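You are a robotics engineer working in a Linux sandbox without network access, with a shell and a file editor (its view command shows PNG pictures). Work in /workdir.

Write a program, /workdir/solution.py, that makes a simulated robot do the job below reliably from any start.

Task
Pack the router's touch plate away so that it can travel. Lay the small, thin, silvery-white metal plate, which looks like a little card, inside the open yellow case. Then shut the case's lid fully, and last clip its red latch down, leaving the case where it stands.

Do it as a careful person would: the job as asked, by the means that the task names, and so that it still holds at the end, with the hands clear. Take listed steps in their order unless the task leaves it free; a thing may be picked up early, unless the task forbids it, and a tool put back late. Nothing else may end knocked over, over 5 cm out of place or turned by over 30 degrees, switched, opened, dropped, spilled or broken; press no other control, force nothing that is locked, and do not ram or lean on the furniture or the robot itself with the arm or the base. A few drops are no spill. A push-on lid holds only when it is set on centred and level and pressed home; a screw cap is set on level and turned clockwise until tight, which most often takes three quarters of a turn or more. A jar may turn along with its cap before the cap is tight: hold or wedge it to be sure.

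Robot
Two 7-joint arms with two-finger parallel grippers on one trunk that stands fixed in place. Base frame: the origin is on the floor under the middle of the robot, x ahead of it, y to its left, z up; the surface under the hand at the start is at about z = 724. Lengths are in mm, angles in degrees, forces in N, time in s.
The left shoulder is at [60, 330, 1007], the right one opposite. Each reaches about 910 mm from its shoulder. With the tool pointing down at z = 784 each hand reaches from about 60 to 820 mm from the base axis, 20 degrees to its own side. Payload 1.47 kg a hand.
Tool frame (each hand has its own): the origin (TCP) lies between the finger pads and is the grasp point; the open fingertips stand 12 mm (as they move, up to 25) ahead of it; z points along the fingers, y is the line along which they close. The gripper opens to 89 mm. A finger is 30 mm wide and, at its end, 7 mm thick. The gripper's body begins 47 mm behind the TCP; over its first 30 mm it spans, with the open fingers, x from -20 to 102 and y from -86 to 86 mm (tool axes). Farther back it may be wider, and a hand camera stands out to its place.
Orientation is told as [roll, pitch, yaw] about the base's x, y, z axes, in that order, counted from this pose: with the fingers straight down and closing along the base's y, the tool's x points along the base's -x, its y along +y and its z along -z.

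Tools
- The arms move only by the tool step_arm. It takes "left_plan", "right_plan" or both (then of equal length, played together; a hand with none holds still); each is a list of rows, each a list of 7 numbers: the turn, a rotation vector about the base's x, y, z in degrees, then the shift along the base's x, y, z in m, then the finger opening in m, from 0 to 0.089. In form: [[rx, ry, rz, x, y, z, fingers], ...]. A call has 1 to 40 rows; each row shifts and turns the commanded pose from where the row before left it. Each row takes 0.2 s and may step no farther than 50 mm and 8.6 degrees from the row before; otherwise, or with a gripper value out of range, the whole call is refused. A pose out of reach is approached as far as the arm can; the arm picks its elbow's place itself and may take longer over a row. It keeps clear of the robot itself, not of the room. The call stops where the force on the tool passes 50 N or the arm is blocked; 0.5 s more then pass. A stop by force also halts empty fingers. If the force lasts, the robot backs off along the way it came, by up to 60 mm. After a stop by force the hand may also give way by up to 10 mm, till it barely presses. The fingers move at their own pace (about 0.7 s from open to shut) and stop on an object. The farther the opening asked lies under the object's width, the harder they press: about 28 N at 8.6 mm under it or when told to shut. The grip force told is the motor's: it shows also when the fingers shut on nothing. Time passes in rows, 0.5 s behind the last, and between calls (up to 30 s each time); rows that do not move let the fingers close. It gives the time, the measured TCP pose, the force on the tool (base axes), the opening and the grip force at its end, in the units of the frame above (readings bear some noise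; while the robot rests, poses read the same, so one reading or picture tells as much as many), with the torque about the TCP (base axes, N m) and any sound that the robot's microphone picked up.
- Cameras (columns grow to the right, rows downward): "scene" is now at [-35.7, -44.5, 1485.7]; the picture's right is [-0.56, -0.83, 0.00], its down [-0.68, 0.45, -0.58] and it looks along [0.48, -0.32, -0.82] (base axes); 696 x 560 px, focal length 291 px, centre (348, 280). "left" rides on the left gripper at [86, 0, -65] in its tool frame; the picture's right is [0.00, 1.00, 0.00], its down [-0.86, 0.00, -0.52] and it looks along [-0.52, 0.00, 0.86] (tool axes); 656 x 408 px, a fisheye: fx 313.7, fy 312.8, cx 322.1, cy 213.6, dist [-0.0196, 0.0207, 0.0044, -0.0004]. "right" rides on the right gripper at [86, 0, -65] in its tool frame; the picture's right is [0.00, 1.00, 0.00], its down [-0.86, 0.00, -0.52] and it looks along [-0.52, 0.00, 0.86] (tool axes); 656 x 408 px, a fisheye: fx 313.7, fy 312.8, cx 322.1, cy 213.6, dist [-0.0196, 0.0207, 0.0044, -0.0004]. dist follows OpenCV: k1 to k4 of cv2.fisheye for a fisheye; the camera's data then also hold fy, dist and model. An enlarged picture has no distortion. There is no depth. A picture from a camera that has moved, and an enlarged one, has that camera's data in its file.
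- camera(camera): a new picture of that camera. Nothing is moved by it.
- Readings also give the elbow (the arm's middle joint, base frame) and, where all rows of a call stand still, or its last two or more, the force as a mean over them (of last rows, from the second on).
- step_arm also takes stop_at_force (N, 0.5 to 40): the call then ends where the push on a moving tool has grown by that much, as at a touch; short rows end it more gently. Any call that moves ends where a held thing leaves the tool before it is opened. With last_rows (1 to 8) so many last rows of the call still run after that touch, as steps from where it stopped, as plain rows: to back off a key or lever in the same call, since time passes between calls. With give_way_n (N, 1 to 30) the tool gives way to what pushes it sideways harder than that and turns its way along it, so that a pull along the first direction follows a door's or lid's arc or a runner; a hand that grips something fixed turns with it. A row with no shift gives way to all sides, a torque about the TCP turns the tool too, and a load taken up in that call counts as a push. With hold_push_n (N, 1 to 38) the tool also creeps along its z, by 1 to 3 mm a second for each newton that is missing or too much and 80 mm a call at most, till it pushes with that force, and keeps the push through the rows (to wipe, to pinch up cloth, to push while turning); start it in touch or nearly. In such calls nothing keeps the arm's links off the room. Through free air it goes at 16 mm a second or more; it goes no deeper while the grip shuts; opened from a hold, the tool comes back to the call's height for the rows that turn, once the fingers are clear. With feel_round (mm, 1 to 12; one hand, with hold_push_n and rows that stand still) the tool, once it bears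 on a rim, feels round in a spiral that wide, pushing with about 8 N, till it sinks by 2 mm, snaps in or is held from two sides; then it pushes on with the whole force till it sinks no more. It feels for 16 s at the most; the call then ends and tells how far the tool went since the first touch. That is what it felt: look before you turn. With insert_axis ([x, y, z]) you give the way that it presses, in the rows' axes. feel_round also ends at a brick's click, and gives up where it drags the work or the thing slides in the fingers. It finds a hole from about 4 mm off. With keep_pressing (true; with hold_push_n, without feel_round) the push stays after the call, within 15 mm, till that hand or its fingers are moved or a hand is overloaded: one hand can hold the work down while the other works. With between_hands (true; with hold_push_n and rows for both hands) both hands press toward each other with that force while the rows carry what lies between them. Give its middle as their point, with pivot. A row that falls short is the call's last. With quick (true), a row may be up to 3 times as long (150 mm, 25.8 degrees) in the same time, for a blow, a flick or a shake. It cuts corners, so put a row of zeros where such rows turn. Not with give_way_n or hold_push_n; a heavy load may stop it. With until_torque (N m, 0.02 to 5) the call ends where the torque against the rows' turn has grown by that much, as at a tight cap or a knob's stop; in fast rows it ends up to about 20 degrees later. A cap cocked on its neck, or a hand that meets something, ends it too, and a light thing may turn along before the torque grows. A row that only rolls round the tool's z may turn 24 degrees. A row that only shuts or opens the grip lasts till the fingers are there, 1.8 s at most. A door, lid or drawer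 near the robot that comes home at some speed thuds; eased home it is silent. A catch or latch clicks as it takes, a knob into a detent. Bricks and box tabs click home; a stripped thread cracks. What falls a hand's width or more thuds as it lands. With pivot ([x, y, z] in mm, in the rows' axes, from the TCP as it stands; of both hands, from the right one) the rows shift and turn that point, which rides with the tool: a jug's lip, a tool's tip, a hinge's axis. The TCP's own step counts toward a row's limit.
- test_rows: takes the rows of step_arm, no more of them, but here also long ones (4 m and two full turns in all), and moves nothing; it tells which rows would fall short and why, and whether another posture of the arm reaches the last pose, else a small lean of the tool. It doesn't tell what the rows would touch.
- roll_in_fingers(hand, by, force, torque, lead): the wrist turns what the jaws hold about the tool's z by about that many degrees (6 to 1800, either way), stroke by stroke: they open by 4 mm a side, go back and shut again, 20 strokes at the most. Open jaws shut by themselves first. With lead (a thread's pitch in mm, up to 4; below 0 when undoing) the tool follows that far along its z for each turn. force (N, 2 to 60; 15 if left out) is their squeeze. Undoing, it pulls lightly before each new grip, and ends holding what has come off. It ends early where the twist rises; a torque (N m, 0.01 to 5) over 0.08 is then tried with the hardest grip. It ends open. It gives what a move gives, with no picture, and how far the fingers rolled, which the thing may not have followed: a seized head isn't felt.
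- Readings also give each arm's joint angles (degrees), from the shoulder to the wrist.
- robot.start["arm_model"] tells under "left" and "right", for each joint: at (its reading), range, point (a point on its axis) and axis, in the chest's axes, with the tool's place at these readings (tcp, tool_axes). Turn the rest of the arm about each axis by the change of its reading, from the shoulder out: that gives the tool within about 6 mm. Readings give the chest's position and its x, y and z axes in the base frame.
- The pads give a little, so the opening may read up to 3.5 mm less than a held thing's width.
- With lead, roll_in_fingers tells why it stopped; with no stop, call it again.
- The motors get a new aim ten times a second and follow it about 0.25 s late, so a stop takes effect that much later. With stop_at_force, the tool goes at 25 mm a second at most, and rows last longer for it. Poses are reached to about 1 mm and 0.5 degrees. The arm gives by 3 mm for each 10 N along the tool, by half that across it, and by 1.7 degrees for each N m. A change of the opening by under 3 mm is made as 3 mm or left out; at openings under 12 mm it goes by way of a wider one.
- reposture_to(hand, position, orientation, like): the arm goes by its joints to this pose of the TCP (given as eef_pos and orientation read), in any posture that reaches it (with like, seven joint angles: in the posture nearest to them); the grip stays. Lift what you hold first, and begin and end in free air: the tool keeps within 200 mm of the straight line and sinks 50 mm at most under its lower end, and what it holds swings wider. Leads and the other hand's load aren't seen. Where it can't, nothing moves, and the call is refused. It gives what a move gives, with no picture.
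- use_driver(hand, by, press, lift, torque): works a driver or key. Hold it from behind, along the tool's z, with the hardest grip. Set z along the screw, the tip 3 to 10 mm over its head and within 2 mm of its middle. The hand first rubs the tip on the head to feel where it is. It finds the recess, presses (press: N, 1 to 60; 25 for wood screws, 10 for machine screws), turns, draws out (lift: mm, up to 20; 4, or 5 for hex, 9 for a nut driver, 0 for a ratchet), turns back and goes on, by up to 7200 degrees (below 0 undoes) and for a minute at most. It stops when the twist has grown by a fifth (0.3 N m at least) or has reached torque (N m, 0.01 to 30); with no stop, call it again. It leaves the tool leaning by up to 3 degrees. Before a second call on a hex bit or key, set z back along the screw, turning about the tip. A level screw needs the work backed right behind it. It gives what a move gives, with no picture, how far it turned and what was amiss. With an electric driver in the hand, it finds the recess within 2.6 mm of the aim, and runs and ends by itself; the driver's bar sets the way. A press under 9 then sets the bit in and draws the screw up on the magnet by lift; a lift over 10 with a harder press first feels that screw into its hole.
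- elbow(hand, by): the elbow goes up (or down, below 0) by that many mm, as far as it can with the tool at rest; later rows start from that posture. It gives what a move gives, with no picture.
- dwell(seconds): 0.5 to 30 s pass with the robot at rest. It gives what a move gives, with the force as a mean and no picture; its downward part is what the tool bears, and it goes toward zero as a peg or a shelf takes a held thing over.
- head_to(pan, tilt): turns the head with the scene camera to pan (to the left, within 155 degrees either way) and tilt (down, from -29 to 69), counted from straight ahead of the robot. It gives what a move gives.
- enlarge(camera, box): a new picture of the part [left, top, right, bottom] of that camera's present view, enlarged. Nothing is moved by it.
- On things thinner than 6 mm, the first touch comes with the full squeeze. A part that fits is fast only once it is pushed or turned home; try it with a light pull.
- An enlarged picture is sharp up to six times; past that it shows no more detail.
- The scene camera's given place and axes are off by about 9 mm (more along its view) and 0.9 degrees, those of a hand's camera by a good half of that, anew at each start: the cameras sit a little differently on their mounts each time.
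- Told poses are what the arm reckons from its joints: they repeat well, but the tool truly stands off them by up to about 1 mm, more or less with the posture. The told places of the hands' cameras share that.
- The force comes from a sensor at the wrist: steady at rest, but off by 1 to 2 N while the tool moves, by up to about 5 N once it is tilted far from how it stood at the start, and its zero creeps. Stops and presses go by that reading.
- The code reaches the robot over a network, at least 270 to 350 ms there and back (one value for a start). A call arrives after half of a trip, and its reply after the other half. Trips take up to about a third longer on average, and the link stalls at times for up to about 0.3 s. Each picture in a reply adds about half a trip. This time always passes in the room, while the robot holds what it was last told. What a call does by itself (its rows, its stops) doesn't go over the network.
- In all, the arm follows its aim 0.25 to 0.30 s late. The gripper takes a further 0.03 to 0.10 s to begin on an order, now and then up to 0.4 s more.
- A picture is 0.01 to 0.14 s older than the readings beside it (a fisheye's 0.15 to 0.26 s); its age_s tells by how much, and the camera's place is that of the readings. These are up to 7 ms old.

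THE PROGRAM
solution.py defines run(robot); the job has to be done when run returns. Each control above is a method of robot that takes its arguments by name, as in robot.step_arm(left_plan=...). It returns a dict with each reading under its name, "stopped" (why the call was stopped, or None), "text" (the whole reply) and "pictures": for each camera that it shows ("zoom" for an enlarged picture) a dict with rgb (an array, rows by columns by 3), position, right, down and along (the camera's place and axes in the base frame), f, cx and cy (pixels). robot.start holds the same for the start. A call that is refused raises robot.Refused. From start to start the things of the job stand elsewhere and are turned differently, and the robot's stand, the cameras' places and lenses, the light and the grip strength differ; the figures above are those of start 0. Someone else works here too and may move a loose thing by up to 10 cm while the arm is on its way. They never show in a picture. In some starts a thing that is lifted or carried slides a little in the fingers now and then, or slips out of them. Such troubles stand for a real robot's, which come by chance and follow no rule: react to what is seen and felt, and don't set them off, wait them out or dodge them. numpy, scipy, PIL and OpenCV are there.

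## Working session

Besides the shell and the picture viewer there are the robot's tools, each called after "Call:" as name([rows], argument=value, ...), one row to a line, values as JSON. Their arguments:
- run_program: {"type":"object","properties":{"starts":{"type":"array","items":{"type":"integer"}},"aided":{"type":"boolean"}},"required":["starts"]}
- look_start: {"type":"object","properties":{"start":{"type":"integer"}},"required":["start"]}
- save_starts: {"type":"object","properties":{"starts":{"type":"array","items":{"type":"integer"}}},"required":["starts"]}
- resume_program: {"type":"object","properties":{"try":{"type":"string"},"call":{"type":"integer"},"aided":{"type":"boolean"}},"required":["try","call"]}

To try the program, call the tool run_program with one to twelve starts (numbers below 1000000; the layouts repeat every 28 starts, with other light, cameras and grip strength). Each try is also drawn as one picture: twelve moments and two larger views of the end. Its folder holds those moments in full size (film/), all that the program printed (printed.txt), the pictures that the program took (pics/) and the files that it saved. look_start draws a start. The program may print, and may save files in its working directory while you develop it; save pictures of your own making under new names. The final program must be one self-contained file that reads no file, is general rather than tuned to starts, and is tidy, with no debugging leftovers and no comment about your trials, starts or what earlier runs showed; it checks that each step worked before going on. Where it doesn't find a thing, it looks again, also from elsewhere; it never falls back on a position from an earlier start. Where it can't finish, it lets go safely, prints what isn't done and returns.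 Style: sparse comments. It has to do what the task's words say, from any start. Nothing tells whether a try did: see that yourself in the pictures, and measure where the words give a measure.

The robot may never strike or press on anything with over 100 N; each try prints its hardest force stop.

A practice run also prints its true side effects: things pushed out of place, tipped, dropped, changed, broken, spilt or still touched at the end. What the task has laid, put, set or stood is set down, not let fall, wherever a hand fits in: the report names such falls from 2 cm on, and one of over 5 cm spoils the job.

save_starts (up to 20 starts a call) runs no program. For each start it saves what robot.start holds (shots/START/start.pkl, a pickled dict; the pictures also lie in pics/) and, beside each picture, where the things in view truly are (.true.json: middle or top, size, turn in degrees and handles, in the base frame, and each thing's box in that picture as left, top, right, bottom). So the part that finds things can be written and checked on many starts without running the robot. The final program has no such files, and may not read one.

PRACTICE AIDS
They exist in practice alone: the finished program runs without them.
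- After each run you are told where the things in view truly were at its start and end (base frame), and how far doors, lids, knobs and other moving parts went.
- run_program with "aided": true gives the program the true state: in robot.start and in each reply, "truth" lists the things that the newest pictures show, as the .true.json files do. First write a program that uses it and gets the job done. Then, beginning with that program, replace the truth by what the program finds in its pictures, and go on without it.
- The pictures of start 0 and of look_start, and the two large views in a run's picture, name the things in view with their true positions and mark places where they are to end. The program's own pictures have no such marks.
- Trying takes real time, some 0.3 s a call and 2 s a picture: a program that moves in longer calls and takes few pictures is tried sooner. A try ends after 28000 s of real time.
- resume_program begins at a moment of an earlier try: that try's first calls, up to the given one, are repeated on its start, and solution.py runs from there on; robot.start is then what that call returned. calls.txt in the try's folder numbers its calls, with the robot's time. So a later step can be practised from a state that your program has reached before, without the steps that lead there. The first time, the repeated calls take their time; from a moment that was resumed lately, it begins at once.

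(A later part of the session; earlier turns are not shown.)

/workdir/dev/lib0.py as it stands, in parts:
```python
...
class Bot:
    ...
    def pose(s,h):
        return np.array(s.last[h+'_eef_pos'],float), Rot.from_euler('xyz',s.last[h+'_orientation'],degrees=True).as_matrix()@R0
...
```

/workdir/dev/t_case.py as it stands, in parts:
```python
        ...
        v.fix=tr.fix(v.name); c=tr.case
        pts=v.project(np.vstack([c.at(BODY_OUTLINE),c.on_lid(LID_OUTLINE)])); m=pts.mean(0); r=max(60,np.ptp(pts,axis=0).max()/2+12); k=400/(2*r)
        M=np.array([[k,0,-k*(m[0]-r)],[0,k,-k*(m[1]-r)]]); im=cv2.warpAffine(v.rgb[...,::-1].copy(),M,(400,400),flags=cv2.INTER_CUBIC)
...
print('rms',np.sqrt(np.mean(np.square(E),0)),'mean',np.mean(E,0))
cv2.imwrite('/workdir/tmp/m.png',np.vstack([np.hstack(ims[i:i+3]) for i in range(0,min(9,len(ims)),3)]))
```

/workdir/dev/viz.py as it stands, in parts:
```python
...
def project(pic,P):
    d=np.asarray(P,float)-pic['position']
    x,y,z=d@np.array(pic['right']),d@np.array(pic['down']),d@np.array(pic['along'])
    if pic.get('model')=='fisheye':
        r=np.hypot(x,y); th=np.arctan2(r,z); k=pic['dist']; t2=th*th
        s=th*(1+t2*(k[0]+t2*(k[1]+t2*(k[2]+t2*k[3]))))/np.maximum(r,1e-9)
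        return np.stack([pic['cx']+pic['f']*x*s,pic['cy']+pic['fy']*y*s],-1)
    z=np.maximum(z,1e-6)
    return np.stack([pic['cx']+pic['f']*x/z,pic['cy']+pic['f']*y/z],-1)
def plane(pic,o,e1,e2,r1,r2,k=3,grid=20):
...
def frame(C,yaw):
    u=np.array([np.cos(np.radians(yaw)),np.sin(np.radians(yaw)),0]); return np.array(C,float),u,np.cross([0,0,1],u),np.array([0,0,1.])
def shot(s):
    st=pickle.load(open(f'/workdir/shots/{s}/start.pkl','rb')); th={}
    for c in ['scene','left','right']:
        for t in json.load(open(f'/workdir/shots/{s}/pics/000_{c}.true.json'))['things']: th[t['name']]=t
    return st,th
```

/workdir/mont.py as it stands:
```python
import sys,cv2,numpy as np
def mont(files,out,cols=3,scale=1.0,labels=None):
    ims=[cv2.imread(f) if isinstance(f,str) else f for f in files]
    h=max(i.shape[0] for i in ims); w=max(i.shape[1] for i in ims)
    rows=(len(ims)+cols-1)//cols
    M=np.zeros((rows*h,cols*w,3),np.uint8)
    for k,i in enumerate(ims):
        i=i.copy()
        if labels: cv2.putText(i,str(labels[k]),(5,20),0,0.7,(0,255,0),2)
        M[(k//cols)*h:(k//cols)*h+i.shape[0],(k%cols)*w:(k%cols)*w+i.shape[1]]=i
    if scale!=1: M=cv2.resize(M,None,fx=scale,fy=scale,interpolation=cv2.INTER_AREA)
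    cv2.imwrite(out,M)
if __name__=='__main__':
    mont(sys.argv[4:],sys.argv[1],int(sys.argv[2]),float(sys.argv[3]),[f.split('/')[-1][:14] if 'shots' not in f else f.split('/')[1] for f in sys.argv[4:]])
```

```bash
cd /workdir && cat > dev/p1.py <<'E'
"""Lay the touch plate in the yellow case, shut the lid and clip the red latch."""
import itertools

import cv2
import numpy as np
from scipy.optimize import least_squares
from scipy.spatial.transform import Rotation

X, Y, Z = np.eye(3)
HANDS = ("left", "right")
CAMERAS = ("scene",) + HANDS
TABLE = 724.0
AREA = np.array([[150.0, 780.0], [-620.0, 560.0]])
PLATE_LENGTH, PLATE_WIDTH, PLATE_HEIGHT = 60.0, 25.0, 3.0

# Case frame: origin on the table under its middle, x from hinge to latch.
# Lid frame: origin on the hinge, with the same axes while the lid is shut.
HINGE = np.array([-77, 0, 63.0])
LID_OPEN, LID_BALANCED = 105.0, 73.0


def turn(axis, degrees):
    return Rotation.from_rotvec(np.multiply.outer(degrees, axis), degrees=True).as_matrix()


def wrap(degrees, period=360):
    return (degrees + period / 2) % period - period / 2


def shell(rings, steps=4):
    """Points round one half of the case, from (inset, height) pairs."""
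    angles = np.radians(np.arange(4)[:, None] * 90 + np.linspace(0, 90, steps))
    corners = np.array([[1, 1], [-1, 1], [-1, -1], [1, -1]])[:, None] * [63, 48]
    arcs = np.stack([np.cos(angles), np.sin(angles)], -1)
    return np.array([[*p, z] for inset, z in rings for p in (corners + (12 - inset) * arcs).reshape(-1, 2)])


BODY_SHELL = shell([(10, 0), (3, 3), (0, 10), (0, 63)])
LID_SHELL = shell([(0, 1), (0, 29), (2, 34), (7, 36)]) + 78 * X
BODY_CORE, LID_CORE = shell([(6, 6), (4, 59)], 2), shell([(4, 5), (6, 30)], 2) + 78 * X


class Case:
    def __init__(self, x, y, yaw, lid, table=TABLE):
        self.origin, self.yaw, self.lid = np.array([x, y, table]), yaw, lid
        self.axes = turn(Z, yaw)

    def at(self, points):
        return self.origin + np.asarray(points, float) @ self.axes.T

    def on_lid(self, points, lid=None):
        return self.at(HINGE + np.asarray(points, float) @ turn(Y, self.lid if lid is None else lid))

    def local(self, points):
        return (points - self.origin) @ self.axes


class View:
    """A picture with its camera; `fix` is how far the camera is off its told pose."""

    def __init__(self, name, picture):
        self.name, self.fix = name, np.zeros(6)
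        self.origin = np.array(picture["position"], float)
        self.axes = np.array([picture[k] for k in ("right", "down", "along")], float)
        self.focal = np.array([picture["f"], picture.get("fy", picture["f"])], float)
        self.centre = np.array([picture["cx"], picture["cy"]], float) - 0.5
        self.dist = np.array(picture["dist"], float) if "dist" in picture else None
        self.rgb = cv2.GaussianBlur(np.array(picture["rgb"], np.float32), (0, 0), 0.7)
        hue, saturation, value = cv2.split(cv2.cvtColor(self.rgb, cv2.COLOR_RGB2HSV))
        yellow = (hue > 29) & (hue < 67) & (saturation > 0.59) & (value > 45)
        self.yellow = cv2.morphologyEx(yellow.astype(np.float32), cv2.MORPH_OPEN, np.ones((3, 3)))

    def placed(self, fix):
        axes = Rotation.from_rotvec(fix[3:], degrees=True).as_matrix().T @ self.axes
        return self.origin + fix[:3] @ self.axes, axes

    def bend(self, angle):
        return angle * np.polyval([*self.dist[::-1], 1], angle ** 2)

    def project(self, points):
        origin, axes = self.placed(self.fix)
        local = (points - origin) @ axes.T
        if self.dist is None:
            scale = 1 / np.maximum(local[..., 2], 1e-3)
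        else:
            radius = np.maximum(np.hypot(local[..., 0], local[..., 1]), 1e-9)
            scale = self.bend(np.arctan2(radius, local[..., 2])) / radius
        return self.centre + self.focal * local[..., :2] * scale[..., None]

    def rays(self, pixels):
        flat = (pixels - self.centre) / self.focal
        radius = np.maximum(np.linalg.norm(flat, axis=1), 1e-9)
        angles = np.linspace(0, 1.5, 300)
        angle = np.arctan(radius) if self.dist is None else np.interp(radius, self.bend(angles), angles)
        return np.c_[flat * (np.sin(angle) / radius)[:, None], np.cos(angle)]

    def sample(self, image, points):
        return cv2.remap(image, self.project(points).clip(-9, 9999).astype(np.float32), None, cv2.INTER_LINEAR)

    def yellow_edges(self):
        """Rays through the borders of the yellow regions, to a fraction of a pixel."""
        contours = cv2.findContours(self.yellow.astype(np.uint8), cv2.RETR_LIST, cv2.CHAIN_APPROX_NONE)[0]
        pixels = np.vstack([np.zeros((0, 2), int)] + [c[::3, 0] for c in contours if len(c) > 30])
        pixels = pixels[((pixels > 3) & (pixels < np.array(self.yellow.shape[::-1]) - 4)).all(1)]
        if not len(pixels):
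            return np.zeros((0, 3))
        slope = np.gradient(cv2.GaussianBlur(self.yellow, (0, 0), 2))
        normal = -np.stack(slope[::-1], -1)[pixels[:, 1], pixels[:, 0]]
        normal /= np.linalg.norm(normal, axis=1, keepdims=True) + 1e-9
        steps = np.arange(-2.5, 4.1, 0.5)
        across = (pixels[:, None] + steps[:, None] * normal[:, None]).astype(np.float32)
        chroma = self.rgb @ np.float32([0.5, 0.5, -1])
        fall = np.maximum(-np.diff(cv2.remap(chroma, across, None, cv2.INTER_LINEAR)), 1e-3) ** 3
        return self.rays(pixels + normal * (fall @ (steps[1:] + 0.15) / fall.sum(1))[:, None])


def silhouette_gap(view, rays, case, fix):
    """Pixels by which each ray passes outside the case's silhouette."""
    origin, axes = view.placed(fix)
    ahead = axes @ (case.at(70 * Z) - origin)
    side = np.cross(Y, ahead)
    facing = np.array([v / np.linalg.norm(v) for v in (side, np.cross(ahead, side), ahead)])

    def flatten(local):
        local = local @ facing.T
        return local[:, :2] / np.maximum(local[:, 2:], 0.2 * np.linalg.norm(local, axis=1, keepdims=True))

    points, gaps = flatten(rays), []
    for part in (case.at(BODY_SHELL), case.on_lid(LID_SHELL)):
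        corners = flatten((part - origin) @ axes.T)
        hull = corners[cv2.convexHull((corners * 1000).astype(np.float32), returnPoints=False)[:, 0]]
        normal = (np.roll(hull, -1, 0) - hull)[:, ::-1] * [1, -1]
        normal /= np.linalg.norm(normal, axis=1, keepdims=True) + 1e-12
        gaps.append((points @ normal.T - (hull * normal).sum(1)).max(1))
    return np.minimum(*gaps) * view.focal[0]


def vote_for_case(views, lids, yaws):
    """For each lid angle and yaw, the place at which most of the case falls on yellow."""
    step, pad = 10.0, 20
    xs, ys = (np.arange(lo - pad * step, hi + pad * step, step) for lo, hi in AREA)
    grid = np.stack(np.meshgrid(TABLE + step * np.arange(24), xs, ys, indexing="ij"), -1)[..., [1, 2, 0]]
    volume = sum(view.sample(cv2.GaussianBlur(view.yellow, (0, 0), 3), grid.reshape(-1, len(ys), 3))
                 for view in views).reshape(grid.shape[:3])
    nx, ny = len(xs) - 2 * pad, len(ys) - 2 * pad
    for lid, yaw in itertools.product(lids, yaws):
        case = Case(0, 0, yaw, lid, 0)
        cells = np.round(np.vstack([case.at(BODY_CORE), case.on_lid(LID_CORE)]) / step).astype(int)
        votes = sum(volume[k, i:i + nx, j:j + ny] for i, j, k in cells + [pad, pad, 0])
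        i, j = np.unravel_index(votes.argmax(), votes.shape)
        yield np.array([xs[i + pad], ys[j + pad], yaw, lid])


class CaseTracker:
    """Estimates the case (x, y, yaw, lid, table height) together with the cameras' mounting errors."""

    def __init__(self):
        self.state = np.r_[0, 0, 0, LID_OPEN, TABLE, np.zeros(18)]
        mounts = [3.5, 3.5, 7, 0.55, 0.55, 0.55] + 2 * [2.3, 2.3, 4.7, 0.3, 0.3, 0.3]
        self.cov = np.diag(np.r_[np.ones(4), 1.5, mounts] ** 2)
        self.case = None

    def fix(self, name, state=None):
        return (self.state if state is None else state)[5:].reshape(3, 6)[CAMERAS.index(name)]

    def gaps(self, state, views, edges):
        case = Case(*state[:5])
        return [silhouette_gap(v, e, case, self.fix(v.name, state)) for v, e in zip(views, edges)]

    def fit(self, views, edges, state, prior, cov, scales):
        whiten = np.linalg.inv(np.linalg.cholesky(cov))
        for scale in scales:
            near = [e[abs(g) < 4 * scale] for e, g in zip(edges, self.gaps(state, views, edges))]

            def residuals(step):
                gap = np.concatenate(self.gaps(state + step, views, near)) / scale
                return np.r_[0.4 * np.sign(gap) * np.sqrt(np.log1p(gap ** 2)), whiten @ (state + step - prior)]

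            result = least_squares(residuals, np.zeros(len(state)), x_scale=np.diag(cov) ** 0.5, max_nfev=8)
            state = state + result.x
        support = [np.exp(-g ** 2 / 2).sum() for g in self.gaps(state, views, edges)]
        return state, np.linalg.inv(result.jac.T @ result.jac), support, result.cost

    def update(self, views, lids):
        """Returns how much of the case's outline each view bears out."""
        for view in views:
            view.fix = self.fix(view.name)
        edges = [view.yellow_edges() for view in views]
        yaws = np.arange(0, 360, 10) if self.case is None else self.case.yaw + np.arange(-60, 61, 10)
        guesses = [np.r_[pose, self.state[4:]] for pose in vote_for_case(views, lids, yaws)]
        guesses.sort(key=lambda s: -np.exp(-(np.concatenate(self.gaps(s, views, edges)) / 8) ** 2).sum())
        moved = self.cov + np.diag(np.r_[30, 30, 15, 15, np.zeros(19)] ** 2)
        fits = [self.fit(views, edges, s, s, moved, (6, 2.5, 1)) for s in guesses[:3]]
        state, cov, support, cost = max(fits, key=lambda fit: sum(fit[2]))
        if sum(support) < 60:
            return None
        if self.case is not None:
            still = self.fit(views, edges, state, self.state, self.cov + np.diag(np.r_[.3, .3, .1, .2, np.zeros(19)] ** 2), (1,))
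            if still[3] < cost + 8:
                state, cov = still[:2]
        self.state, self.cov, self.case = state, cov, Case(*state[:5])
        for view in views:
            view.fix = self.fix(view.name)
        return support
E
cat > dev/p1b.py <<'E'


def find_plates(view, middle, span, height, step):
    """Plate-sized rectangles lying alone on a level: (score, x, y, yaw), best first."""
    size = int(span / step)
    offsets = (np.arange(size) - (size - 1) / 2) * step
    grid = np.stack(np.broadcast_arrays(middle[0] + offsets, middle[1] + offsets[:, None], height), -1)
    flat = np.log(view.sample(view.rgb, grid) + 20)
    length, width = PLATE_LENGTH / step, PLATE_WIDTH / step

    def box(image, wide, high):
        return cv2.blur(image, (round(wide / 2) * 2 + 1, round(high / 2) * 2 + 1))

    def shifted(image, dx, dy):
        return cv2.warpAffine(image, np.float32([[1, 0, dx], [0, 1, dy]]), (size, size))

    def norm(image):
        return np.sqrt(cv2.transform(image * image, np.ones((1, 3))))

    best, best_yaw = np.zeros((size, size), np.float32), np.zeros((size, size))
    for yaw in np.arange(0, 180, 4):
        rotation = cv2.getRotationMatrix2D(((size - 1) / 2,) * 2, float(yaw), 1)
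        image = cv2.warpAffine(flat, rotation, (size, size))
        dx, dy = (cv2.Sobel(image, cv2.CV_32F, *order, scale=1 / (8 * step)) for order in ((1, 0), (0, 1)))
        sides = cv2.dilate(norm(box(dy, length - 6 / step, 0)), np.ones((3, 1)))
        ends = cv2.dilate(norm(box(dx, 0, width - 6 / step)), np.ones((1, 3)))
        edges = [shifted(sides, 0, s * width / 2) for s in (-1, 1)] + [shifted(ends, s * length / 2, 0) for s in (-1, 1)]
        beyond = sum(shifted(sides, 0, s * (width / 2 + 10 / step)) + shifted(ends, s * (length / 2 + 10 / step), 0) for s in (-1, 1))
        across = norm(box(dy, 14 / step, 0))
        onward = sum(shifted(across, s * (length / 2 + 13 / step), t * width / 2) for s in (-1, 1) for t in (-1, 1))
        inside = box(sides, 0, width - 14 / step)
        score = np.prod(edges, 0) ** 0.25 / (0.002 + beyond / 8 + onward / 8 + inside / 3)
        score = cv2.warpAffine(score, rotation, (size, size), flags=cv2.WARP_INVERSE_MAP | cv2.INTER_LINEAR)
        best_yaw[score > best] = yaw
        best = np.maximum(best, score)
    rows, cols = np.nonzero((best == cv2.dilate(best, np.ones((int(width) | 1,) * 2))) & (best > 0.5))
    return sorted(zip(best[rows, cols], *grid[rows, cols, :2].T, best_yaw[rows, cols]), reverse=True)
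E
cat > dev/t_plate.py <<'E'
import sys,time; sys.path.insert(0,'/workdir/dev'); sys.path.insert(0,'/workdir')
exec(open('/workdir/dev/p1.py').read()+open('/workdir/dev/p1b.py').read())
import viz
np.set_printoptions(suppress=True,precision=1,linewidth=150)
for s in range(int(sys.argv[1]),int(sys.argv[2])):
    st,th=viz.shot(s); T=th['aluminium touch plate']; out=f'{s:3d} '
    t=time.time()
    for c in CAMERAS:
        v=View(c,st['pictures'][c])
        L=find_plates(v,(400,0),1000,727,2.0)
        L=[l for l in L if AREA[0,0]<l[1]<AREA[0,1]]
        good=[l for l in L if np.hypot(l[1]-T['centre'][0],l[2]-T['centre'][1])<28 and abs(wrap(l[3]-T['yaw'],180))<12]
        bad=[l for l in L if np.hypot(l[1]-T['centre'][0],l[2]-T['centre'][1])>40]
        out+=f"| {c[0]} {good[0][0] if good else 0:5.1f} vs {bad[0][0]:4.1f} ({bad[0][1]:4.0f},{bad[0][2]:4.0f}) "
    print(out,round(time.time()-t,1))
E
export OMP_NUM_THREADS=1; (python3 dev/t_case.py 0 28 > tmp/case.txt &) ; python3 dev/t_plate.py 0 28; sed -i 's/BODY_OUTLINE/BODY_SHELL/; s/LID_OUTLINE/LID_SHELL/' dev/t_case.py;  python3 dev/t_case.py 0 28
```

```text
  0 | s   6.5 vs  7.3 ( 559, 467) | l   9.2 vs  7.0 ( 195,-445) | r   7.4 vs 10.8 ( 177, -91)  5.2
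  1 | s   7.3 vs  8.5 ( 605,-473) | l   6.1 vs 10.9 ( 581, 473) | r   5.2 vs  8.7 ( 523, 467)  4.1
  2 | s   5.8 vs 14.7 ( 347,-467) | l   5.2 vs  9.5 ( 597,-471) | r   3.7 vs 12.0 ( 553,-471)  4.8
  3 | s   8.1 vs  6.1 ( 625,-473) | l   5.4 vs 12.3 ( 565, 473) | r   4.2 vs 10.9 ( 523, 473)  4.7
  4 | s   6.2 vs  6.4 ( 211,-445) | l   4.7 vs 12.8 ( 179, 135) | r   0.0 vs 13.7 ( 503,-471)  4.1
  5 | s   1.9 vs  9.0 ( 695,-471) | l   3.4 vs  7.9 ( 229,-197) | r   6.1 vs 11.9 ( 673,-471)  4.1
  6 | s   7.0 vs  6.6 ( 201,-455) | l   5.9 vs  8.7 ( 675, 471) | r   3.5 vs  7.5 ( 181, 161)  3.9
  7 | s   8.0 vs  6.3 ( 157,-473) | l   4.3 vs  8.1 ( 169, 165) | r   0.0 vs  6.8 ( 267, 201)  3.6
  8 | s   7.0 vs 11.6 ( 617, 469) | l   0.0 vs 10.4 ( 177,-117) | r   6.4 vs  9.7 ( 369, 475)  3.6
  9 | s   1.9 vs  6.9 ( 211, 259) | l   5.3 vs 12.4 ( 185, -49) | r  10.6 vs  7.9 ( 703,-471)  3.8
 10 | s   9.8 vs 15.9 ( 549,-471) | l   2.0 vs  9.0 ( 175,-391) | r   7.7 vs  9.7 ( 577, 469)  3.8
 11 | s   2.1 vs  7.7 ( 631,-473) | l   3.5 vs 10.5 ( 175,-231) | r   1.5 vs  7.2 ( 519, 471)  3.4
 12 | s  10.1 vs  6.6 ( 169,-419) | l   0.0 vs  5.1 ( 553,-251) | r   4.2 vs 17.2 ( 173,-173)  3.9
 13 | s   7.2 vs  7.6 ( 167, 409) | l   5.7 vs  7.9 ( 193,-401) | r   5.7 vs  7.7 ( 151,  99)  4.0
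 14 | s   7.3 vs  7.9 ( 529,-473) | l   6.5 vs 11.9 ( 579,-471) | r   5.4 vs  9.6 ( 349,-473)  3.4
 15 | s   8.7 vs  7.9 ( 647, 471) | l   6.0 vs 10.8 ( 671, 469) | r   0.0 vs  6.4 ( 245, 471)  3.7
 16 | s   4.2 vs  8.0 ( 187, 281) | l   4.2 vs 14.5 ( 189, -93) | r   3.5 vs  9.8 ( 181, -59)  4.1
 17 | s   3.8 vs  6.8 ( 629,-471) | l   0.0 vs  5.4 ( 633, 473) | r   0.0 vs  8.5 ( 175,  41)  4.1
 18 | s   0.0 vs  7.2 ( 703, 473) | l   3.9 vs 10.5 ( 567, 473) | r   2.2 vs  8.3 ( 191, 131)  4.0
 19 | s   9.3 vs  6.9 ( 673, 473) | l   3.8 vs 14.6 ( 499,-471) | r   4.6 vs 15.5 ( 179,-143)  3.6
 20 | s   6.5 vs  6.2 ( 623,-473) | l   7.1 vs  9.0 ( 187,-335) | r   5.7 vs  8.8 ( 603,-473)  4.1
 21 | s   7.5 vs 11.4 ( 591, 469) | l   6.1 vs 10.9 ( 577, 473) | r   2.0 vs  9.3 ( 205,-425)  4.2
 22 | s   6.5 vs 12.4 ( 387,-467) | l   5.4 vs 14.4 ( 665, 471) | r   2.8 vs 11.7 ( 543,-473)  4.2
 23 | s   6.5 vs  9.2 ( 181,-479) | l   2.7 vs  9.6 ( 233,-103) | r   5.3 vs  4.8 ( 391,-487)  4.0
 24 | s   2.4 vs  5.6 ( 187,-407) | l   0.0 vs 13.1 ( 555,-471) | r   2.3 vs  8.0 ( 569, 471)  4.0
 25 | s   7.5 vs 10.8 ( 321,-467) | l   3.9 vs 10.9 ( 189, -29) | r   3.6 vs  7.5 ( 563,-473)  4.0
 26 | s   9.2 vs  7.0 ( 687, 469) | l   6.8 vs  8.5 ( 503,-467) | r   2.0 vs  8.7 ( 643,-469)  4.0
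 27 | s   2.7 vs 10.0 ( 659, 473) | l   2.6 vs  6.5 ( 189, 487) | r   6.0 vs  9.4 ( 185, -89)  3.3
0 [-1.2 -0.1 -0.3  0.5 -1. ] [ 86. 180. 136.] [2.7 2.3 0.4 0.7 1.4] 2.4
1 [-0.5 -2.8  0.2  0.5  0.2] [ 74. 106. 193.] [2.4 2.2 0.3 0.4 1.3] 2.3
2 [ 1.1 -0.9  0.5 -0.  -0.4] [ 76. 170. 128.] [2.5 2.3 0.3 0.5 1.4] 1.7
3 [-5.9 -2.8  0.2  0.2 -0.1] [ 75. 130. 128.] [2.8 2.6 0.5 0.7 1.4] 1.3
4 [-0.9  1.   0.1 -0.  -0.4] [ 62.  96. 106.] [2.7 2.5 0.4 0.5 1.4] 1.8
5 [-6.9  4.1  0.   0.5 -0.4] [ 79.  87. 139.] [2.9 2.7 0.6 1.2 1.4] 1.8
6 [-2.6 -5.8  0.   0.6  0.9] [ 95. 137. 190.] [2.4 2.3 0.3 0.4 1.4] 1.9
7 [-3.2  6.3  0.7 -0.7  0.2] [ 93. 131. 159.] [2.4 2.4 0.3 0.5 1.4] 2.0
8 [-0.1  1.4 -0.2  0.1  0.1] [ 83. 131. 140.] [2.8 2.5 0.4 0.5 1.4] 1.4
9 [ 3.3 -2.9 -0.1 -0.5  0.2] [ 82. 119. 113.] [3.1 2.8 0.5 0.7 1.4] 1.4
10 [-2.1 -1.9 -0.1  0.   1. ] [ 94. 135. 123.] [2.8 2.6 0.4 0.7 1.4] 1.2
11 [-7.4 -0.6  0.6  1.2  0.1] [ 66. 118. 148.] [2.6 2.4 0.4 0.6 1.4] 1.6
12 [-6.3 -0.8  0.1  0.9 -0.3] [131. 134. 174.] [2.6 2.3 0.3 0.5 1.4] 1.3
13 [ 3.   1.6 -0.2 -0.2 -0.5] [ 79. 141.  70.] [2.9 2.6 0.5 0.5 1.4] 1.4
14 [ 0.3 -0.1 -0.1 -0.2  1.1] [ 69.  84. 139.] [2.9 2.7 0.5 0.5 1.4] 1.4
15 [0.4 2.3 0.3 0.4 0.2] [ 52. 110. 177.] [2.6 2.3 0.3 0.4 1.4] 1.7
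16 [ 0.   1.4 -0.1 -0.3 -0.6] [ 79. 137. 125.] [2.7 2.6 0.5 0.5 1.4] 1.4
17 [-2.3  2.3  0.3 -0.4 -0.3] [ 84. 142.  84.] [2.5 2.3 0.4 0.5 1.4] 1.4
18 [4.2 4.5 0.1 0.2 0.5] [ 95. 182. 130.] [2.3 2.3 0.3 0.5 1.4] 1.4
19 [ 0.8 -2.6  0.2  0.2 -0.4] [ 56.  62. 141.] [2.8 2.6 0.5 0.5 1.4] 1.4
20 [ 3.7  2.5 -0.   0.3  0.9] [ 77. 162. 118.] [2.8 2.5 0.4 0.7 1.4] 1.6
21 [ 1.3 -3.2 -0.1  0.5 -0.6] [ 54.  78. 127.] [2.7 2.4 0.4 0.5 1.4] 1.9
22 [-1.8  1.7  0.3  0.5  0.1] [107. 166. 122.] [2.6 2.2 0.3 0.5 1.3] 1.9
23 [ 1.8 -1.   0.4 -0.2  0.3] [ 88.  82. 123.] [2.9 2.6 0.5 0.5 1.4] 1.9
24 [ 0.9 -2.2  0.6  0.4 -0.1] [ 92. 135. 152.] [2.7 2.5 0.4 0.6 1.4] 1.7
25 [ 5.6  0.8 -0.7  0.5 -1. ] [ 70. 137. 111.] [2.7 2.3 0.4 0.5 1.4] 1.6
26 [ 0.3 -3.5 -0.1 -0.1  0.9] [105. 139. 144.] [2.8 2.6 0.4 0.5 1.4] 1.8
27 [-2.6 -3.8 -0.1 -0.4 -0.3] [ 82. 174. 146.] [2.5 2.3 0.3 0.5 1.4] 1.3
rms [3.30698202 2.78379126 0.30568975 0.45544945 0.56917178] mean [-0.60760735 -0.17678108  0.07840067  0.16118282 -0.00083136]Traceback (most recent call last):
  File "/workdir/dev/t_case.py", line 15, in <module>
    pts=v.project(np.vstack([c.at(BODY_OUTLINE),c.on_lid(LID_OUTLINE)])); m=pts.mean(0); r=max(60,np.ptp(pts,axis=0).max()/2+12); k=400/(2*r)
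                                  ^^^^^^^^^^^^
NameError: name 'BODY_OUTLINE' is not defined
[ WARN:0@47.114] global loadsave.cpp:1063 imwrite_ Unsupported depth image for selected encoder is fallbacked to CV_8U.
```

```bash
cd /workdir && cat > dev/t_pl2.py <<'E'
import sys,time; sys.path.insert(0,'/workdir/dev'); sys.path.insert(0,'/workdir')
import viz, numpy as np, cv2
rows=[]
for s in range(int(sys.argv[1]),int(sys.argv[2])):
    st,th=viz.shot(s); T=th['aluminium touch plate']; C,u,v,z=viz.frame([*T['centre'][:2],727],T['yaw'])
    ims=[viz.plane(st['pictures'][c],C,u,v,(-65,65),(-45,45),1.2,0) for c in ('scene','left','right')]
    im=np.hstack(ims); cv2.putText(im,str(s),(2,14),0,0.5,(0,0,255),1); rows.append(im)
while len(rows)%3: rows.append(rows[0]*0)
cv2.imwrite('/workdir/tmp/m.png',np.vstack([np.hstack(rows[i:i+3]) for i in range(0,len(rows),3)]))
E
python3 dev/t_pl2.py 0 30
```

```text
(no output)
```

View /workdir/tmp/m.png

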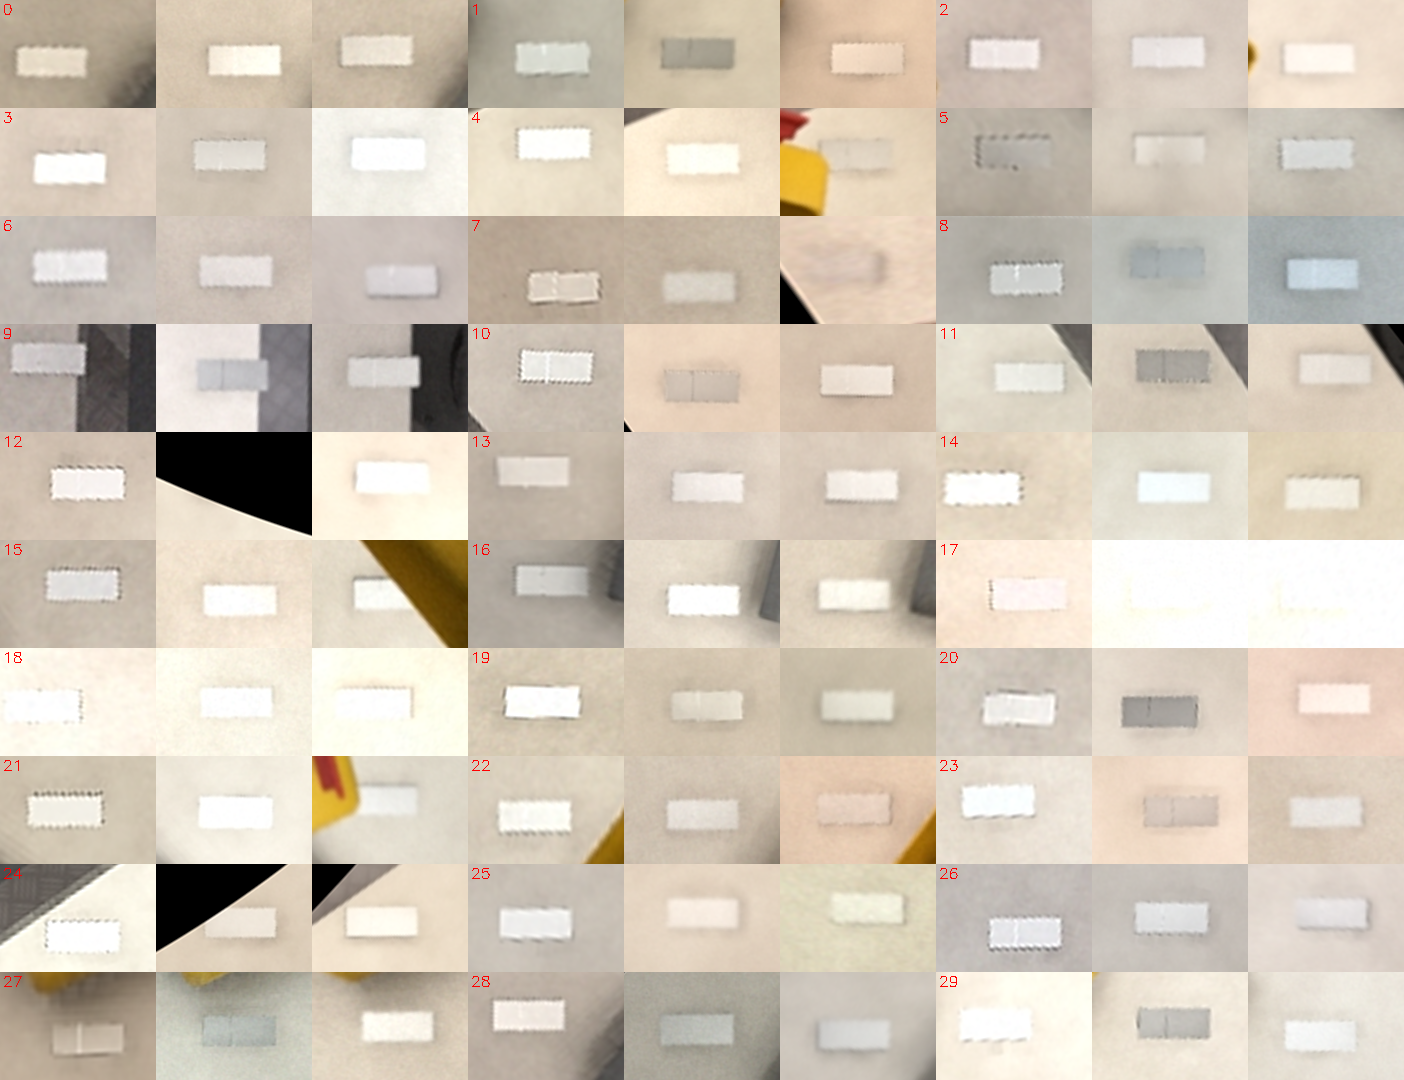

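```bash
cd /workdir && cat > dev/p1b.py <<'E'


EPS=0.004
def find_plates(view, middle, span, height, step):
    """Pale, plate-sized rectangles lying on a level: (score, x, y, yaw), best first."""
    size = int(span / step)
    offsets = (np.arange(size) - (size - 1) / 2) * step
    grid = np.stack(np.broadcast_arrays(middle[0] + offsets, middle[1] + offsets[:, None], height), -1)
    flat = view.sample(view.rgb, grid)
    pale = ((flat.min(-1) > 0.6 * flat.max(-1)) & (flat.max(-1) > 75)).astype(np.float32)
    flat = np.log(flat + 20)
    length, width = PLATE_LENGTH / step, PLATE_WIDTH / step

    def box(image, wide, high):
        return cv2.blur(image, (int(wide) | 1, int(high) | 1))

    def shifted(image, dx, dy):
        return cv2.warpAffine(image, np.float32([[1, 0, dx], [0, 1, dy]]), (size, size))

    def norm(image):
        return np.sqrt(cv2.transform(image * image, np.full((1, 3), 1 / 3)))

    best, best_yaw = np.zeros((size, size), np.float32), np.zeros((size, size))
    for yaw in np.arange(0, 180, 4):
        rotation = cv2.getRotationMatrix2D(((size - 1) / 2,) * 2, float(yaw), 1)
        image = cv2.warpAffine(flat, rotation, (size, size))
        dx, dy = (cv2.Sobel(image, cv2.CV_32F, *order, scale=1 / (8 * step)) for order in ((1, 0), (0, 1)))
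        strength = np.hypot(norm(dx), norm(dy))
        scale = (EPS + cv2.dilate(strength, np.ones((int(6 / step) | 1,) * 2)))[..., None]
        level = norm(box(dy / scale, 0.27 * length, 0))
        upright = norm(box(dx / scale, 0, 0.75 * width))
        slack = np.ones(int(3 / step) | 1)
        sides, ends = cv2.dilate(level, slack[:, None]), cv2.dilate(upright, slack[None])
        edges = [shifted(sides, s * 0.3 * length, t * width / 2) for s in (-1, 0, 1) for t in (-1, 1)]
        edges += 2 * [shifted(ends, s * length / 2, 0) for s in (-1, 1)]
        onward = [shifted(sides, s * 0.73 * length, t * width / 2) for s in (-1, 1) for t in (-1, 1)]
        onward += [shifted(ends, s * length / 2, t * 1.1 * width) for s in (-1, 1) for t in (-1, 1)]
        inside = box(strength / scale[..., 0], 0.8 * length, 0.4 * width)
        score = np.mean(np.sqrt(edges), 0) ** 2 - 0.7*np.mean(onward, 0) - 0.4 * inside
        score *= box(cv2.warpAffine(pale, rotation, (size, size)), 0.8 * length, 0.6 * width)
        score = cv2.warpAffine(score, rotation, (size, size), flags=cv2.WARP_INVERSE_MAP | cv2.INTER_LINEAR)
        best_yaw[score > best] = yaw
        best = np.maximum(best, score)
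    rows, cols = np.nonzero((best == cv2.dilate(best, np.ones((int(width) | 1,) * 2))) & (best > 0.02))
    return sorted(zip(best[rows, cols], *grid[rows, cols, :2].T, best_yaw[rows, cols]), reverse=True)
E
sed -i 's/:5.1f} vs {bad\[0\]\[0\]:4.1f}/:5.2f} vs {bad[0][0]:4.2f}/; s/(400,0),1000,727,2.0/(400,0),1000,727,2.0/' dev/t_plate.py
export OMP_NUM_THREADS=1; (python3 dev/t_plate.py 14 30 > tmp/b.txt &) ; python3 dev/t_plate.py 0 14; sleep 25; cat tmp/b.txt
```

```text
  0 | s  0.53 vs 0.27 ( 751,-353) | l  0.58 vs 0.26 ( 539, 471) | r  0.55 vs 0.33 ( 491, 471)  6.9
  1 | s  0.61 vs 0.25 ( 779, 281) | l  0.53 vs 0.25 ( 525, 129) | r  0.50 vs 0.32 ( 779, 105)  5.8
  2 | s  0.58 vs 0.29 ( 651, 479) | l  0.58 vs 0.25 ( 503,  55) | r  0.54 vs 0.27 ( 519, 471)  5.5
  3 | s  0.68 vs 0.28 ( 735,-167) | l  0.50 vs 0.27 ( 493,  79) | r  0.51 vs 0.30 ( 497, 471)  5.6
  4 | s  0.62 vs 0.33 ( 521, 471) | l  0.55 vs 0.28 ( 661,  55) | r  0.23 vs 0.32 ( 517, 471)  5.6
  5 | s  0.22 vs 0.27 ( 575, 471) | l  0.28 vs 0.27 ( 579, 471) | r  0.50 vs 0.27 ( 571, 471)  5.9
  6 | s  0.64 vs 0.35 ( 539, 471) | l  0.54 vs 0.26 ( 531, 471) | r  0.50 vs 0.32 ( 199, 471)  5.6
  7 | s  0.50 vs 0.26 ( 517, 471) | l  0.55 vs 0.35 ( 773, 471) | r  0.20 vs 0.25 ( 765,-377)  5.7
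  8 | s  0.56 vs 0.27 ( 619, 471) | l  0.24 vs 0.34 ( 501, 471) | r  0.53 vs 0.29 ( 543, 341)  6.3
  9 | s  0.00 vs 0.23 ( 543, -29) | l  0.42 vs 0.31 ( 613,  29) | r  0.56 vs 0.30 ( 625, 133)  6.5
 10 | s  0.55 vs 0.24 ( 643, 391) | l  0.27 vs 0.31 ( 531, 471) | r  0.54 vs 0.36 ( 735, 163)  5.9
 11 | s  0.36 vs 0.35 ( 509, 471) | l  0.43 vs 0.25 ( 493, 111) | r  0.47 vs 0.29 ( 487, 143)  5.8
 12 | s  0.61 vs 0.24 ( 477, -17) | l  0.00 vs 0.31 ( 627,  71) | r  0.54 vs 0.33 ( 597,  29)  6.1
 13 | s  0.60 vs 0.29 ( 653, 467) | l  0.48 vs 0.25 ( 505,   9) | r  0.60 vs 0.36 ( 501, 471)  6.0
 14 | s  0.66 vs 0.27 ( 621, 471) | l  0.63 vs 0.54 ( 621, -73) | r  0.64 vs 0.23 ( 679, 453)  8.7
 15 | s  0.61 vs 0.26 ( 521, -39) | l  0.55 vs 0.31 ( 505, 469) | r  0.22 vs 0.33 ( 759,  99)  5.7
 16 | s  0.49 vs 0.38 ( 673, 467) | l  0.56 vs 0.28 ( 481, -21) | r  0.52 vs 0.34 ( 613,-405)  5.7
 17 | s  0.45 vs 0.31 ( 527, 457) | l  0.17 vs 0.32 ( 737,-109) | r  0.14 vs 0.34 ( 517, 471)  5.5
 18 | s  0.00 vs 0.32 ( 537, 471) | l  0.49 vs 0.25 ( 749, 145) | r  0.42 vs 0.35 ( 549, 487)  6.3
 19 | s  0.60 vs 0.52 ( 555, -87) | l  0.43 vs 0.36 ( 639, 121) | r  0.58 vs 0.38 ( 735, 157)  5.8
 20 | s  0.55 vs 0.23 ( 537, 141) | l  0.43 vs 0.29 ( 613,  39) | r  0.55 vs 0.35 ( 507, 471)  5.8
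 21 | s  0.61 vs 0.25 ( 635, 127) | l  0.54 vs 0.28 ( 601, 259) | r  0.25 vs 0.28 ( 499, 471)  6.0
 22 | s  0.61 vs 0.35 ( 527, 471) | l  0.51 vs 0.37 ( 653, 481) | r  0.30 vs 0.30 ( 549,  93)  5.8
 23 | s  0.60 vs 0.33 ( 183,-487) | l  0.31 vs 0.29 ( 669, 267) | r  0.61 vs 0.35 ( 671, 441)  6.0
 24 | s  0.46 vs 0.25 ( 533, 471) | l  0.41 vs 0.31 ( 531, 471) | r  0.57 vs 0.30 ( 499, 471)  6.6
 25 | s  0.63 vs 0.29 ( 527, 471) | l  0.56 vs 0.27 ( 741,-387) | r  0.49 vs 0.32 ( 543, 471)  6.2
 26 | s  0.60 vs 0.29 ( 551, -25) | l  0.58 vs 0.28 ( 559,  13) | r  0.38 vs 0.30 ( 779,-471)  6.3
 27 | s  0.33 vs 0.30 ( 765,  25) | l  0.27 vs 0.25 ( 731,-167) | r  0.59 vs 0.28 ( 711,  41)  5.6
 28 | s  0.65 vs 0.30 ( 763,-337) | l  0.48 vs 0.26 ( 247,-487) | r  0.45 vs 0.28 ( 523, 437)  5.0
 29 | s  0.47 vs 0.28 ( 507, 471) | l  0.52 vs 0.28 ( 645,  57) | r  0.49 vs 0.29 ( 499, 471)  5.6
```

```bash
cd /workdir && python3 - <<'E'
import sys; sys.path.insert(0,'dev')
import viz, numpy as np, cv2
ims=[]
for s,c,p in ((14,'left',(621,-73)),(19,'scene',(555,-87)),(19,'right',(735,157)),(19,'left',(639,121))):
    st,th=viz.shot(s); C,u,v,z=viz.frame([*p,727],0)
    ims.append(viz.plane(st['pictures'][c],C,u,v,(-100,100),(-100,100),1.8,0))
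cv2.imwrite('tmp/m.png',np.hstack(ims))
E
```

```text
(no output)
```

View /workdir/tmp/m.png

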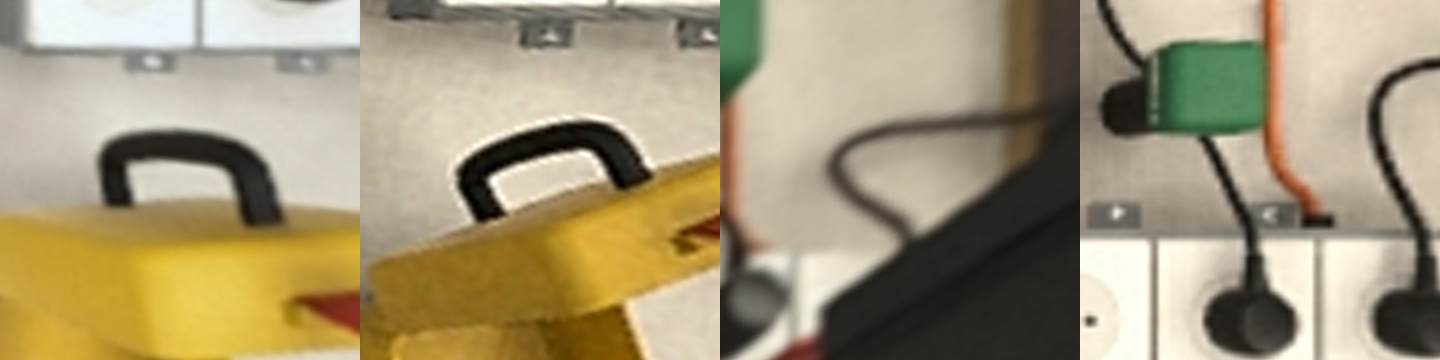

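```bash
cd /workdir && python3 - <<'E'
import sys; sys.path.insert(0,'dev')
from viz import *
import collections
D=collections.defaultdict(list)
for s in range(28):
    st,th=shot(s)
    for k,t in th.items():
        c=t.get('centre') or t.get('top'); D[k].append((s,c,t.get('size'),t.get('foot_top_z')))
for k,v in D.items():
    if 'case' in k or 'plate' in k: continue
    print(k,v[0][2],v[0][3],[(s,int(c[0]),int(c[1])) for s,c,_,_ in v][:28])
E
grep -h "^t=\|repose" runs/011_start0/printed.txt | sed 's/F=.*J=/J=/' | head -20
```

```text
blast gate None None [(0, 447, -760), (7, 447, -660), (8, 447, -660), (9, 447, -760), (13, 447, -760), (16, 447, -760), (20, 447, -660), (23, 497, -460), (24, 447, -710), (27, 447, -710)]
control box plug [36.0, 36.0, 46.0] [751.0, 797.0] [(0, 600, 0), (1, 600, 100), (3, 600, 100), (5, 650, 50), (10, 600, 50), (12, 600, 0), (13, 600, 0), (17, 600, 100), (18, 600, 100), (20, 600, 100), (22, 600, 50), (23, 650, 300), (24, 600, 50), (27, 600, 50)]
orange-ringed surfacing router bit [22.0, 22.0, 46.0] [732.0, 778.0] [(0, 495, 110), (1, 495, 210), (2, 495, 160), (3, 495, 210), (4, 495, 160), (5, 545, 160), (6, 495, 160), (10, 495, 160), (12, 495, 110), (13, 495, 110), (14, 545, 160), (16, 495, 110), (17, 495, 210), (18, 495, 210), (20, 495, 210), (21, 495, 210), (23, 545, 410), (24, 495, 160), (27, 495, 160)]
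green-ringed dovetail router bit [14.0, 14.0, 50.0] [732.0, 782.0] [(0, 495, 140), (1, 495, 240), (2, 495, 190), (3, 495, 240), (4, 495, 190), (5, 545, 190), (6, 495, 190), (10, 495, 190), (12, 495, 140), (13, 495, 140), (17, 495, 240), (18, 495, 240), (20, 495, 240), (27, 495, 190)]
stick battery [44.0, 48.0, 92.0] [724.0, 816.0] [(0, 565, 115), (1, 565, 215), (2, 565, 165), (3, 565, 215), (5, 615, 165), (6, 565, 165), (10, 565, 165), (12, 565, 115), (13, 565, 115), (17, 565, 215), (18, 565, 215), (20, 565, 215), (27, 565, 165)]
blue-ringed ball router bit [10.0, 10.0, 57.0] [732.0, 789.0] [(1, 495, 270), (2, 495, 220), (3, 495, 270), (4, 495, 220), (5, 545, 220), (6, 495, 220), (10, 495, 220), (12, 495, 170), (13, 495, 170), (17, 495, 270), (18, 495, 270), (20, 495, 270), (22, 495, 220), (27, 495, 220)]
yellow-ringed vee router bit [16.0, 16.0, 54.0] [732.0, 786.0] [(1, 495, 300), (2, 495, 250), (4, 495, 250), (5, 545, 250), (6, 495, 250), (10, 495, 250), (12, 495, 200), (13, 495, 200), (17, 495, 300), (18, 495, 300), (20, 495, 300), (22, 495, 250), (27, 495, 250)]
red-ringed straight router bit [8.0, 8.0, 58.0] [732.0, 790.0] [(1, 495, 330), (2, 495, 280), (4, 495, 280), (5, 545, 280), (13, 495, 230), (17, 495, 330), (20, 495, 330), (22, 495, 280), (27, 495, 280)]
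beech bit block [44.0, 160.0, 30.0] [724.0, 754.0] [(1, 495, 270), (2, 495, 220), (5, 545, 220), (13, 495, 170), (17, 495, 270), (20, 495, 270), (27, 495, 220)]
program dial None None [(2, 536, 374), (22, 536, 374)]
pencil [172.0, 8.0, 8.0] [724.0, 732.0] [(6, 456, -266), (8, 510, -294), (15, 459, -316), (18, 403, -216), (21, 420, -216), (24, 471, -266)]
control box cord None None [(13, 576, 156), (27, 576, 206)]
router plug [36.0, 36.0, 46.0] [751.0, 797.0] [(13, 686, 0), (27, 686, 50)]
Reset button None None [(22, 520, 422)]
t=114.6 right p=[521.4, -308.9, 1030.8] o=[0.0, -14.7, 156.2] J=[28.1, 9.5, -31.5, 94.8, 10.0, 91.0, 19.2] stop=None []
t=118.4 right p=[500.6, -297.0, 777.7] o=[0.2, -15.0, 155.7] J=[28.4, 24.4, -28.0, 120.4, 21.8, 53.9, 10.1] stop=None []
t=121.1 right p=[485.2, -290.7, 780.3] o=[-0.3, -14.9, 156.3] J=[29.6, 21.3, -28.0, 124.3, 21.1, 52.3, 10.6] stop=None []
t=123.7 left p=[297.3, -211.3, 784.4] o=[0.1, -14.9, -23.4] J=[69.5, 31.3, -1.1, 109.3, -20.1, 30.3, -118.1] stop=None []
t=125.1 left p=[297.8, -211.7, 784.7] o=[0.1, -14.8, -23.4] J=[69.4, 31.5, -1.0, 109.1, -20.1, 30.5, -118.3] stop=None []
t=126.6 left p=[298.4, -212.8, 784.5] o=[0.2, -14.8, -23.4] J=[69.3, 31.7, -0.9, 108.7, -20.0, 30.7, -118.5] stop=None []
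t=128.1 left p=[298.9, -213.1, 784.5] o=[0.2, -14.7, -23.5] J=[69.1, 31.8, -0.9, 108.6, -19.9, 30.7, -118.7] stop=None []
t=129.6 left p=[299.6, -213.9, 784.6] o=[0.2, -14.7, -23.6] J=[69.0, 31.9, -0.8, 108.3, -19.8, 30.9, -118.8] stop=None []
t=131.0 left p=[300.5, -214.4, 784.7] o=[0.2, -14.6, -23.7] J=[68.8, 32.0, -0.6, 108.1, -19.7, 31.0, -119.1] stop=None []
t=132.5 left p=[300.9, -214.8, 784.7] o=[0.2, -14.6, -23.7] J=[68.8, 32.1, -0.6, 108.0, -19.7, 31.1, -119.2] stop=None []
t=134.0 left p=[301.2, -215.4, 784.6] o=[0.3, -14.5, -23.7] J=[68.7, 32.3, -0.5, 107.7, -19.6, 31.3, -119.3] stop=None []
t=135.5 left p=[302.1, -215.7, 784.4] o=[0.3, -14.4, -23.8] J=[68.5, 32.4, -0.4, 107.5, -19.6, 31.4, -119.5] stop=None []
t=136.9 left p=[303.0, -216.7, 784.5] o=[0.3, -14.4, -23.8] J=[68.4, 32.6, -0.3, 107.1, -19.5, 31.6, -119.7] stop=None []
t=138.4 left p=[303.5, -217.0, 784.5] o=[0.3, -14.3, -23.8] J=[68.2, 32.7, -0.2, 107.0, -19.4, 31.7, -119.9] stop=None []
t=139.9 left p=[304.2, -217.7, 784.5] o=[0.3, -14.2, -23.8] J=[68.1, 32.8, -0.1, 106.7, -19.3, 31.9, -120.0] stop=None []
t=141.4 left p=[304.5, -218.0, 784.6] o=[0.3, -14.1, -23.8] J=[68.0, 32.9, 0.0, 106.5, -19.2, 32.0, -120.2] stop=None []
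t=142.9 left p=[305.4, -218.5, 784.4] o=[0.3, -14.0, -23.9] J=[67.8, 33.1, 0.2, 106.2, -19.1, 32.2, -120.5] stop=None []
t=144.3 left p=[305.9, -218.9, 784.2] o=[0.3, -14.0, -23.9] J=[67.7, 33.2, 0.3, 106.0, -19.0, 32.3, -120.6] stop=None []
t=145.8 left p=[306.8, -219.8, 784.4] o=[0.4, -13.9, -24.0] J=[67.6, 33.4, 0.3, 105.7, -18.9, 32.5, -120.8] stop=None []
t=148.3 left p=[282.9, -199.7, 785.1] o=[-0.3, -16.2, -22.7] J=[73.3, 28.7, -4.1, 114.2, -21.2, 27.4, -114.9] stop=None []
```

```bash
cd /workdir && python3 mont.py tmp/m.png 2 1.0 shots/23/pics/000_scene.png shots/8/pics/000_scene.png shots/23/pics/000_right.png shots/7/pics/000_right.png
```

```text
(no output)
```

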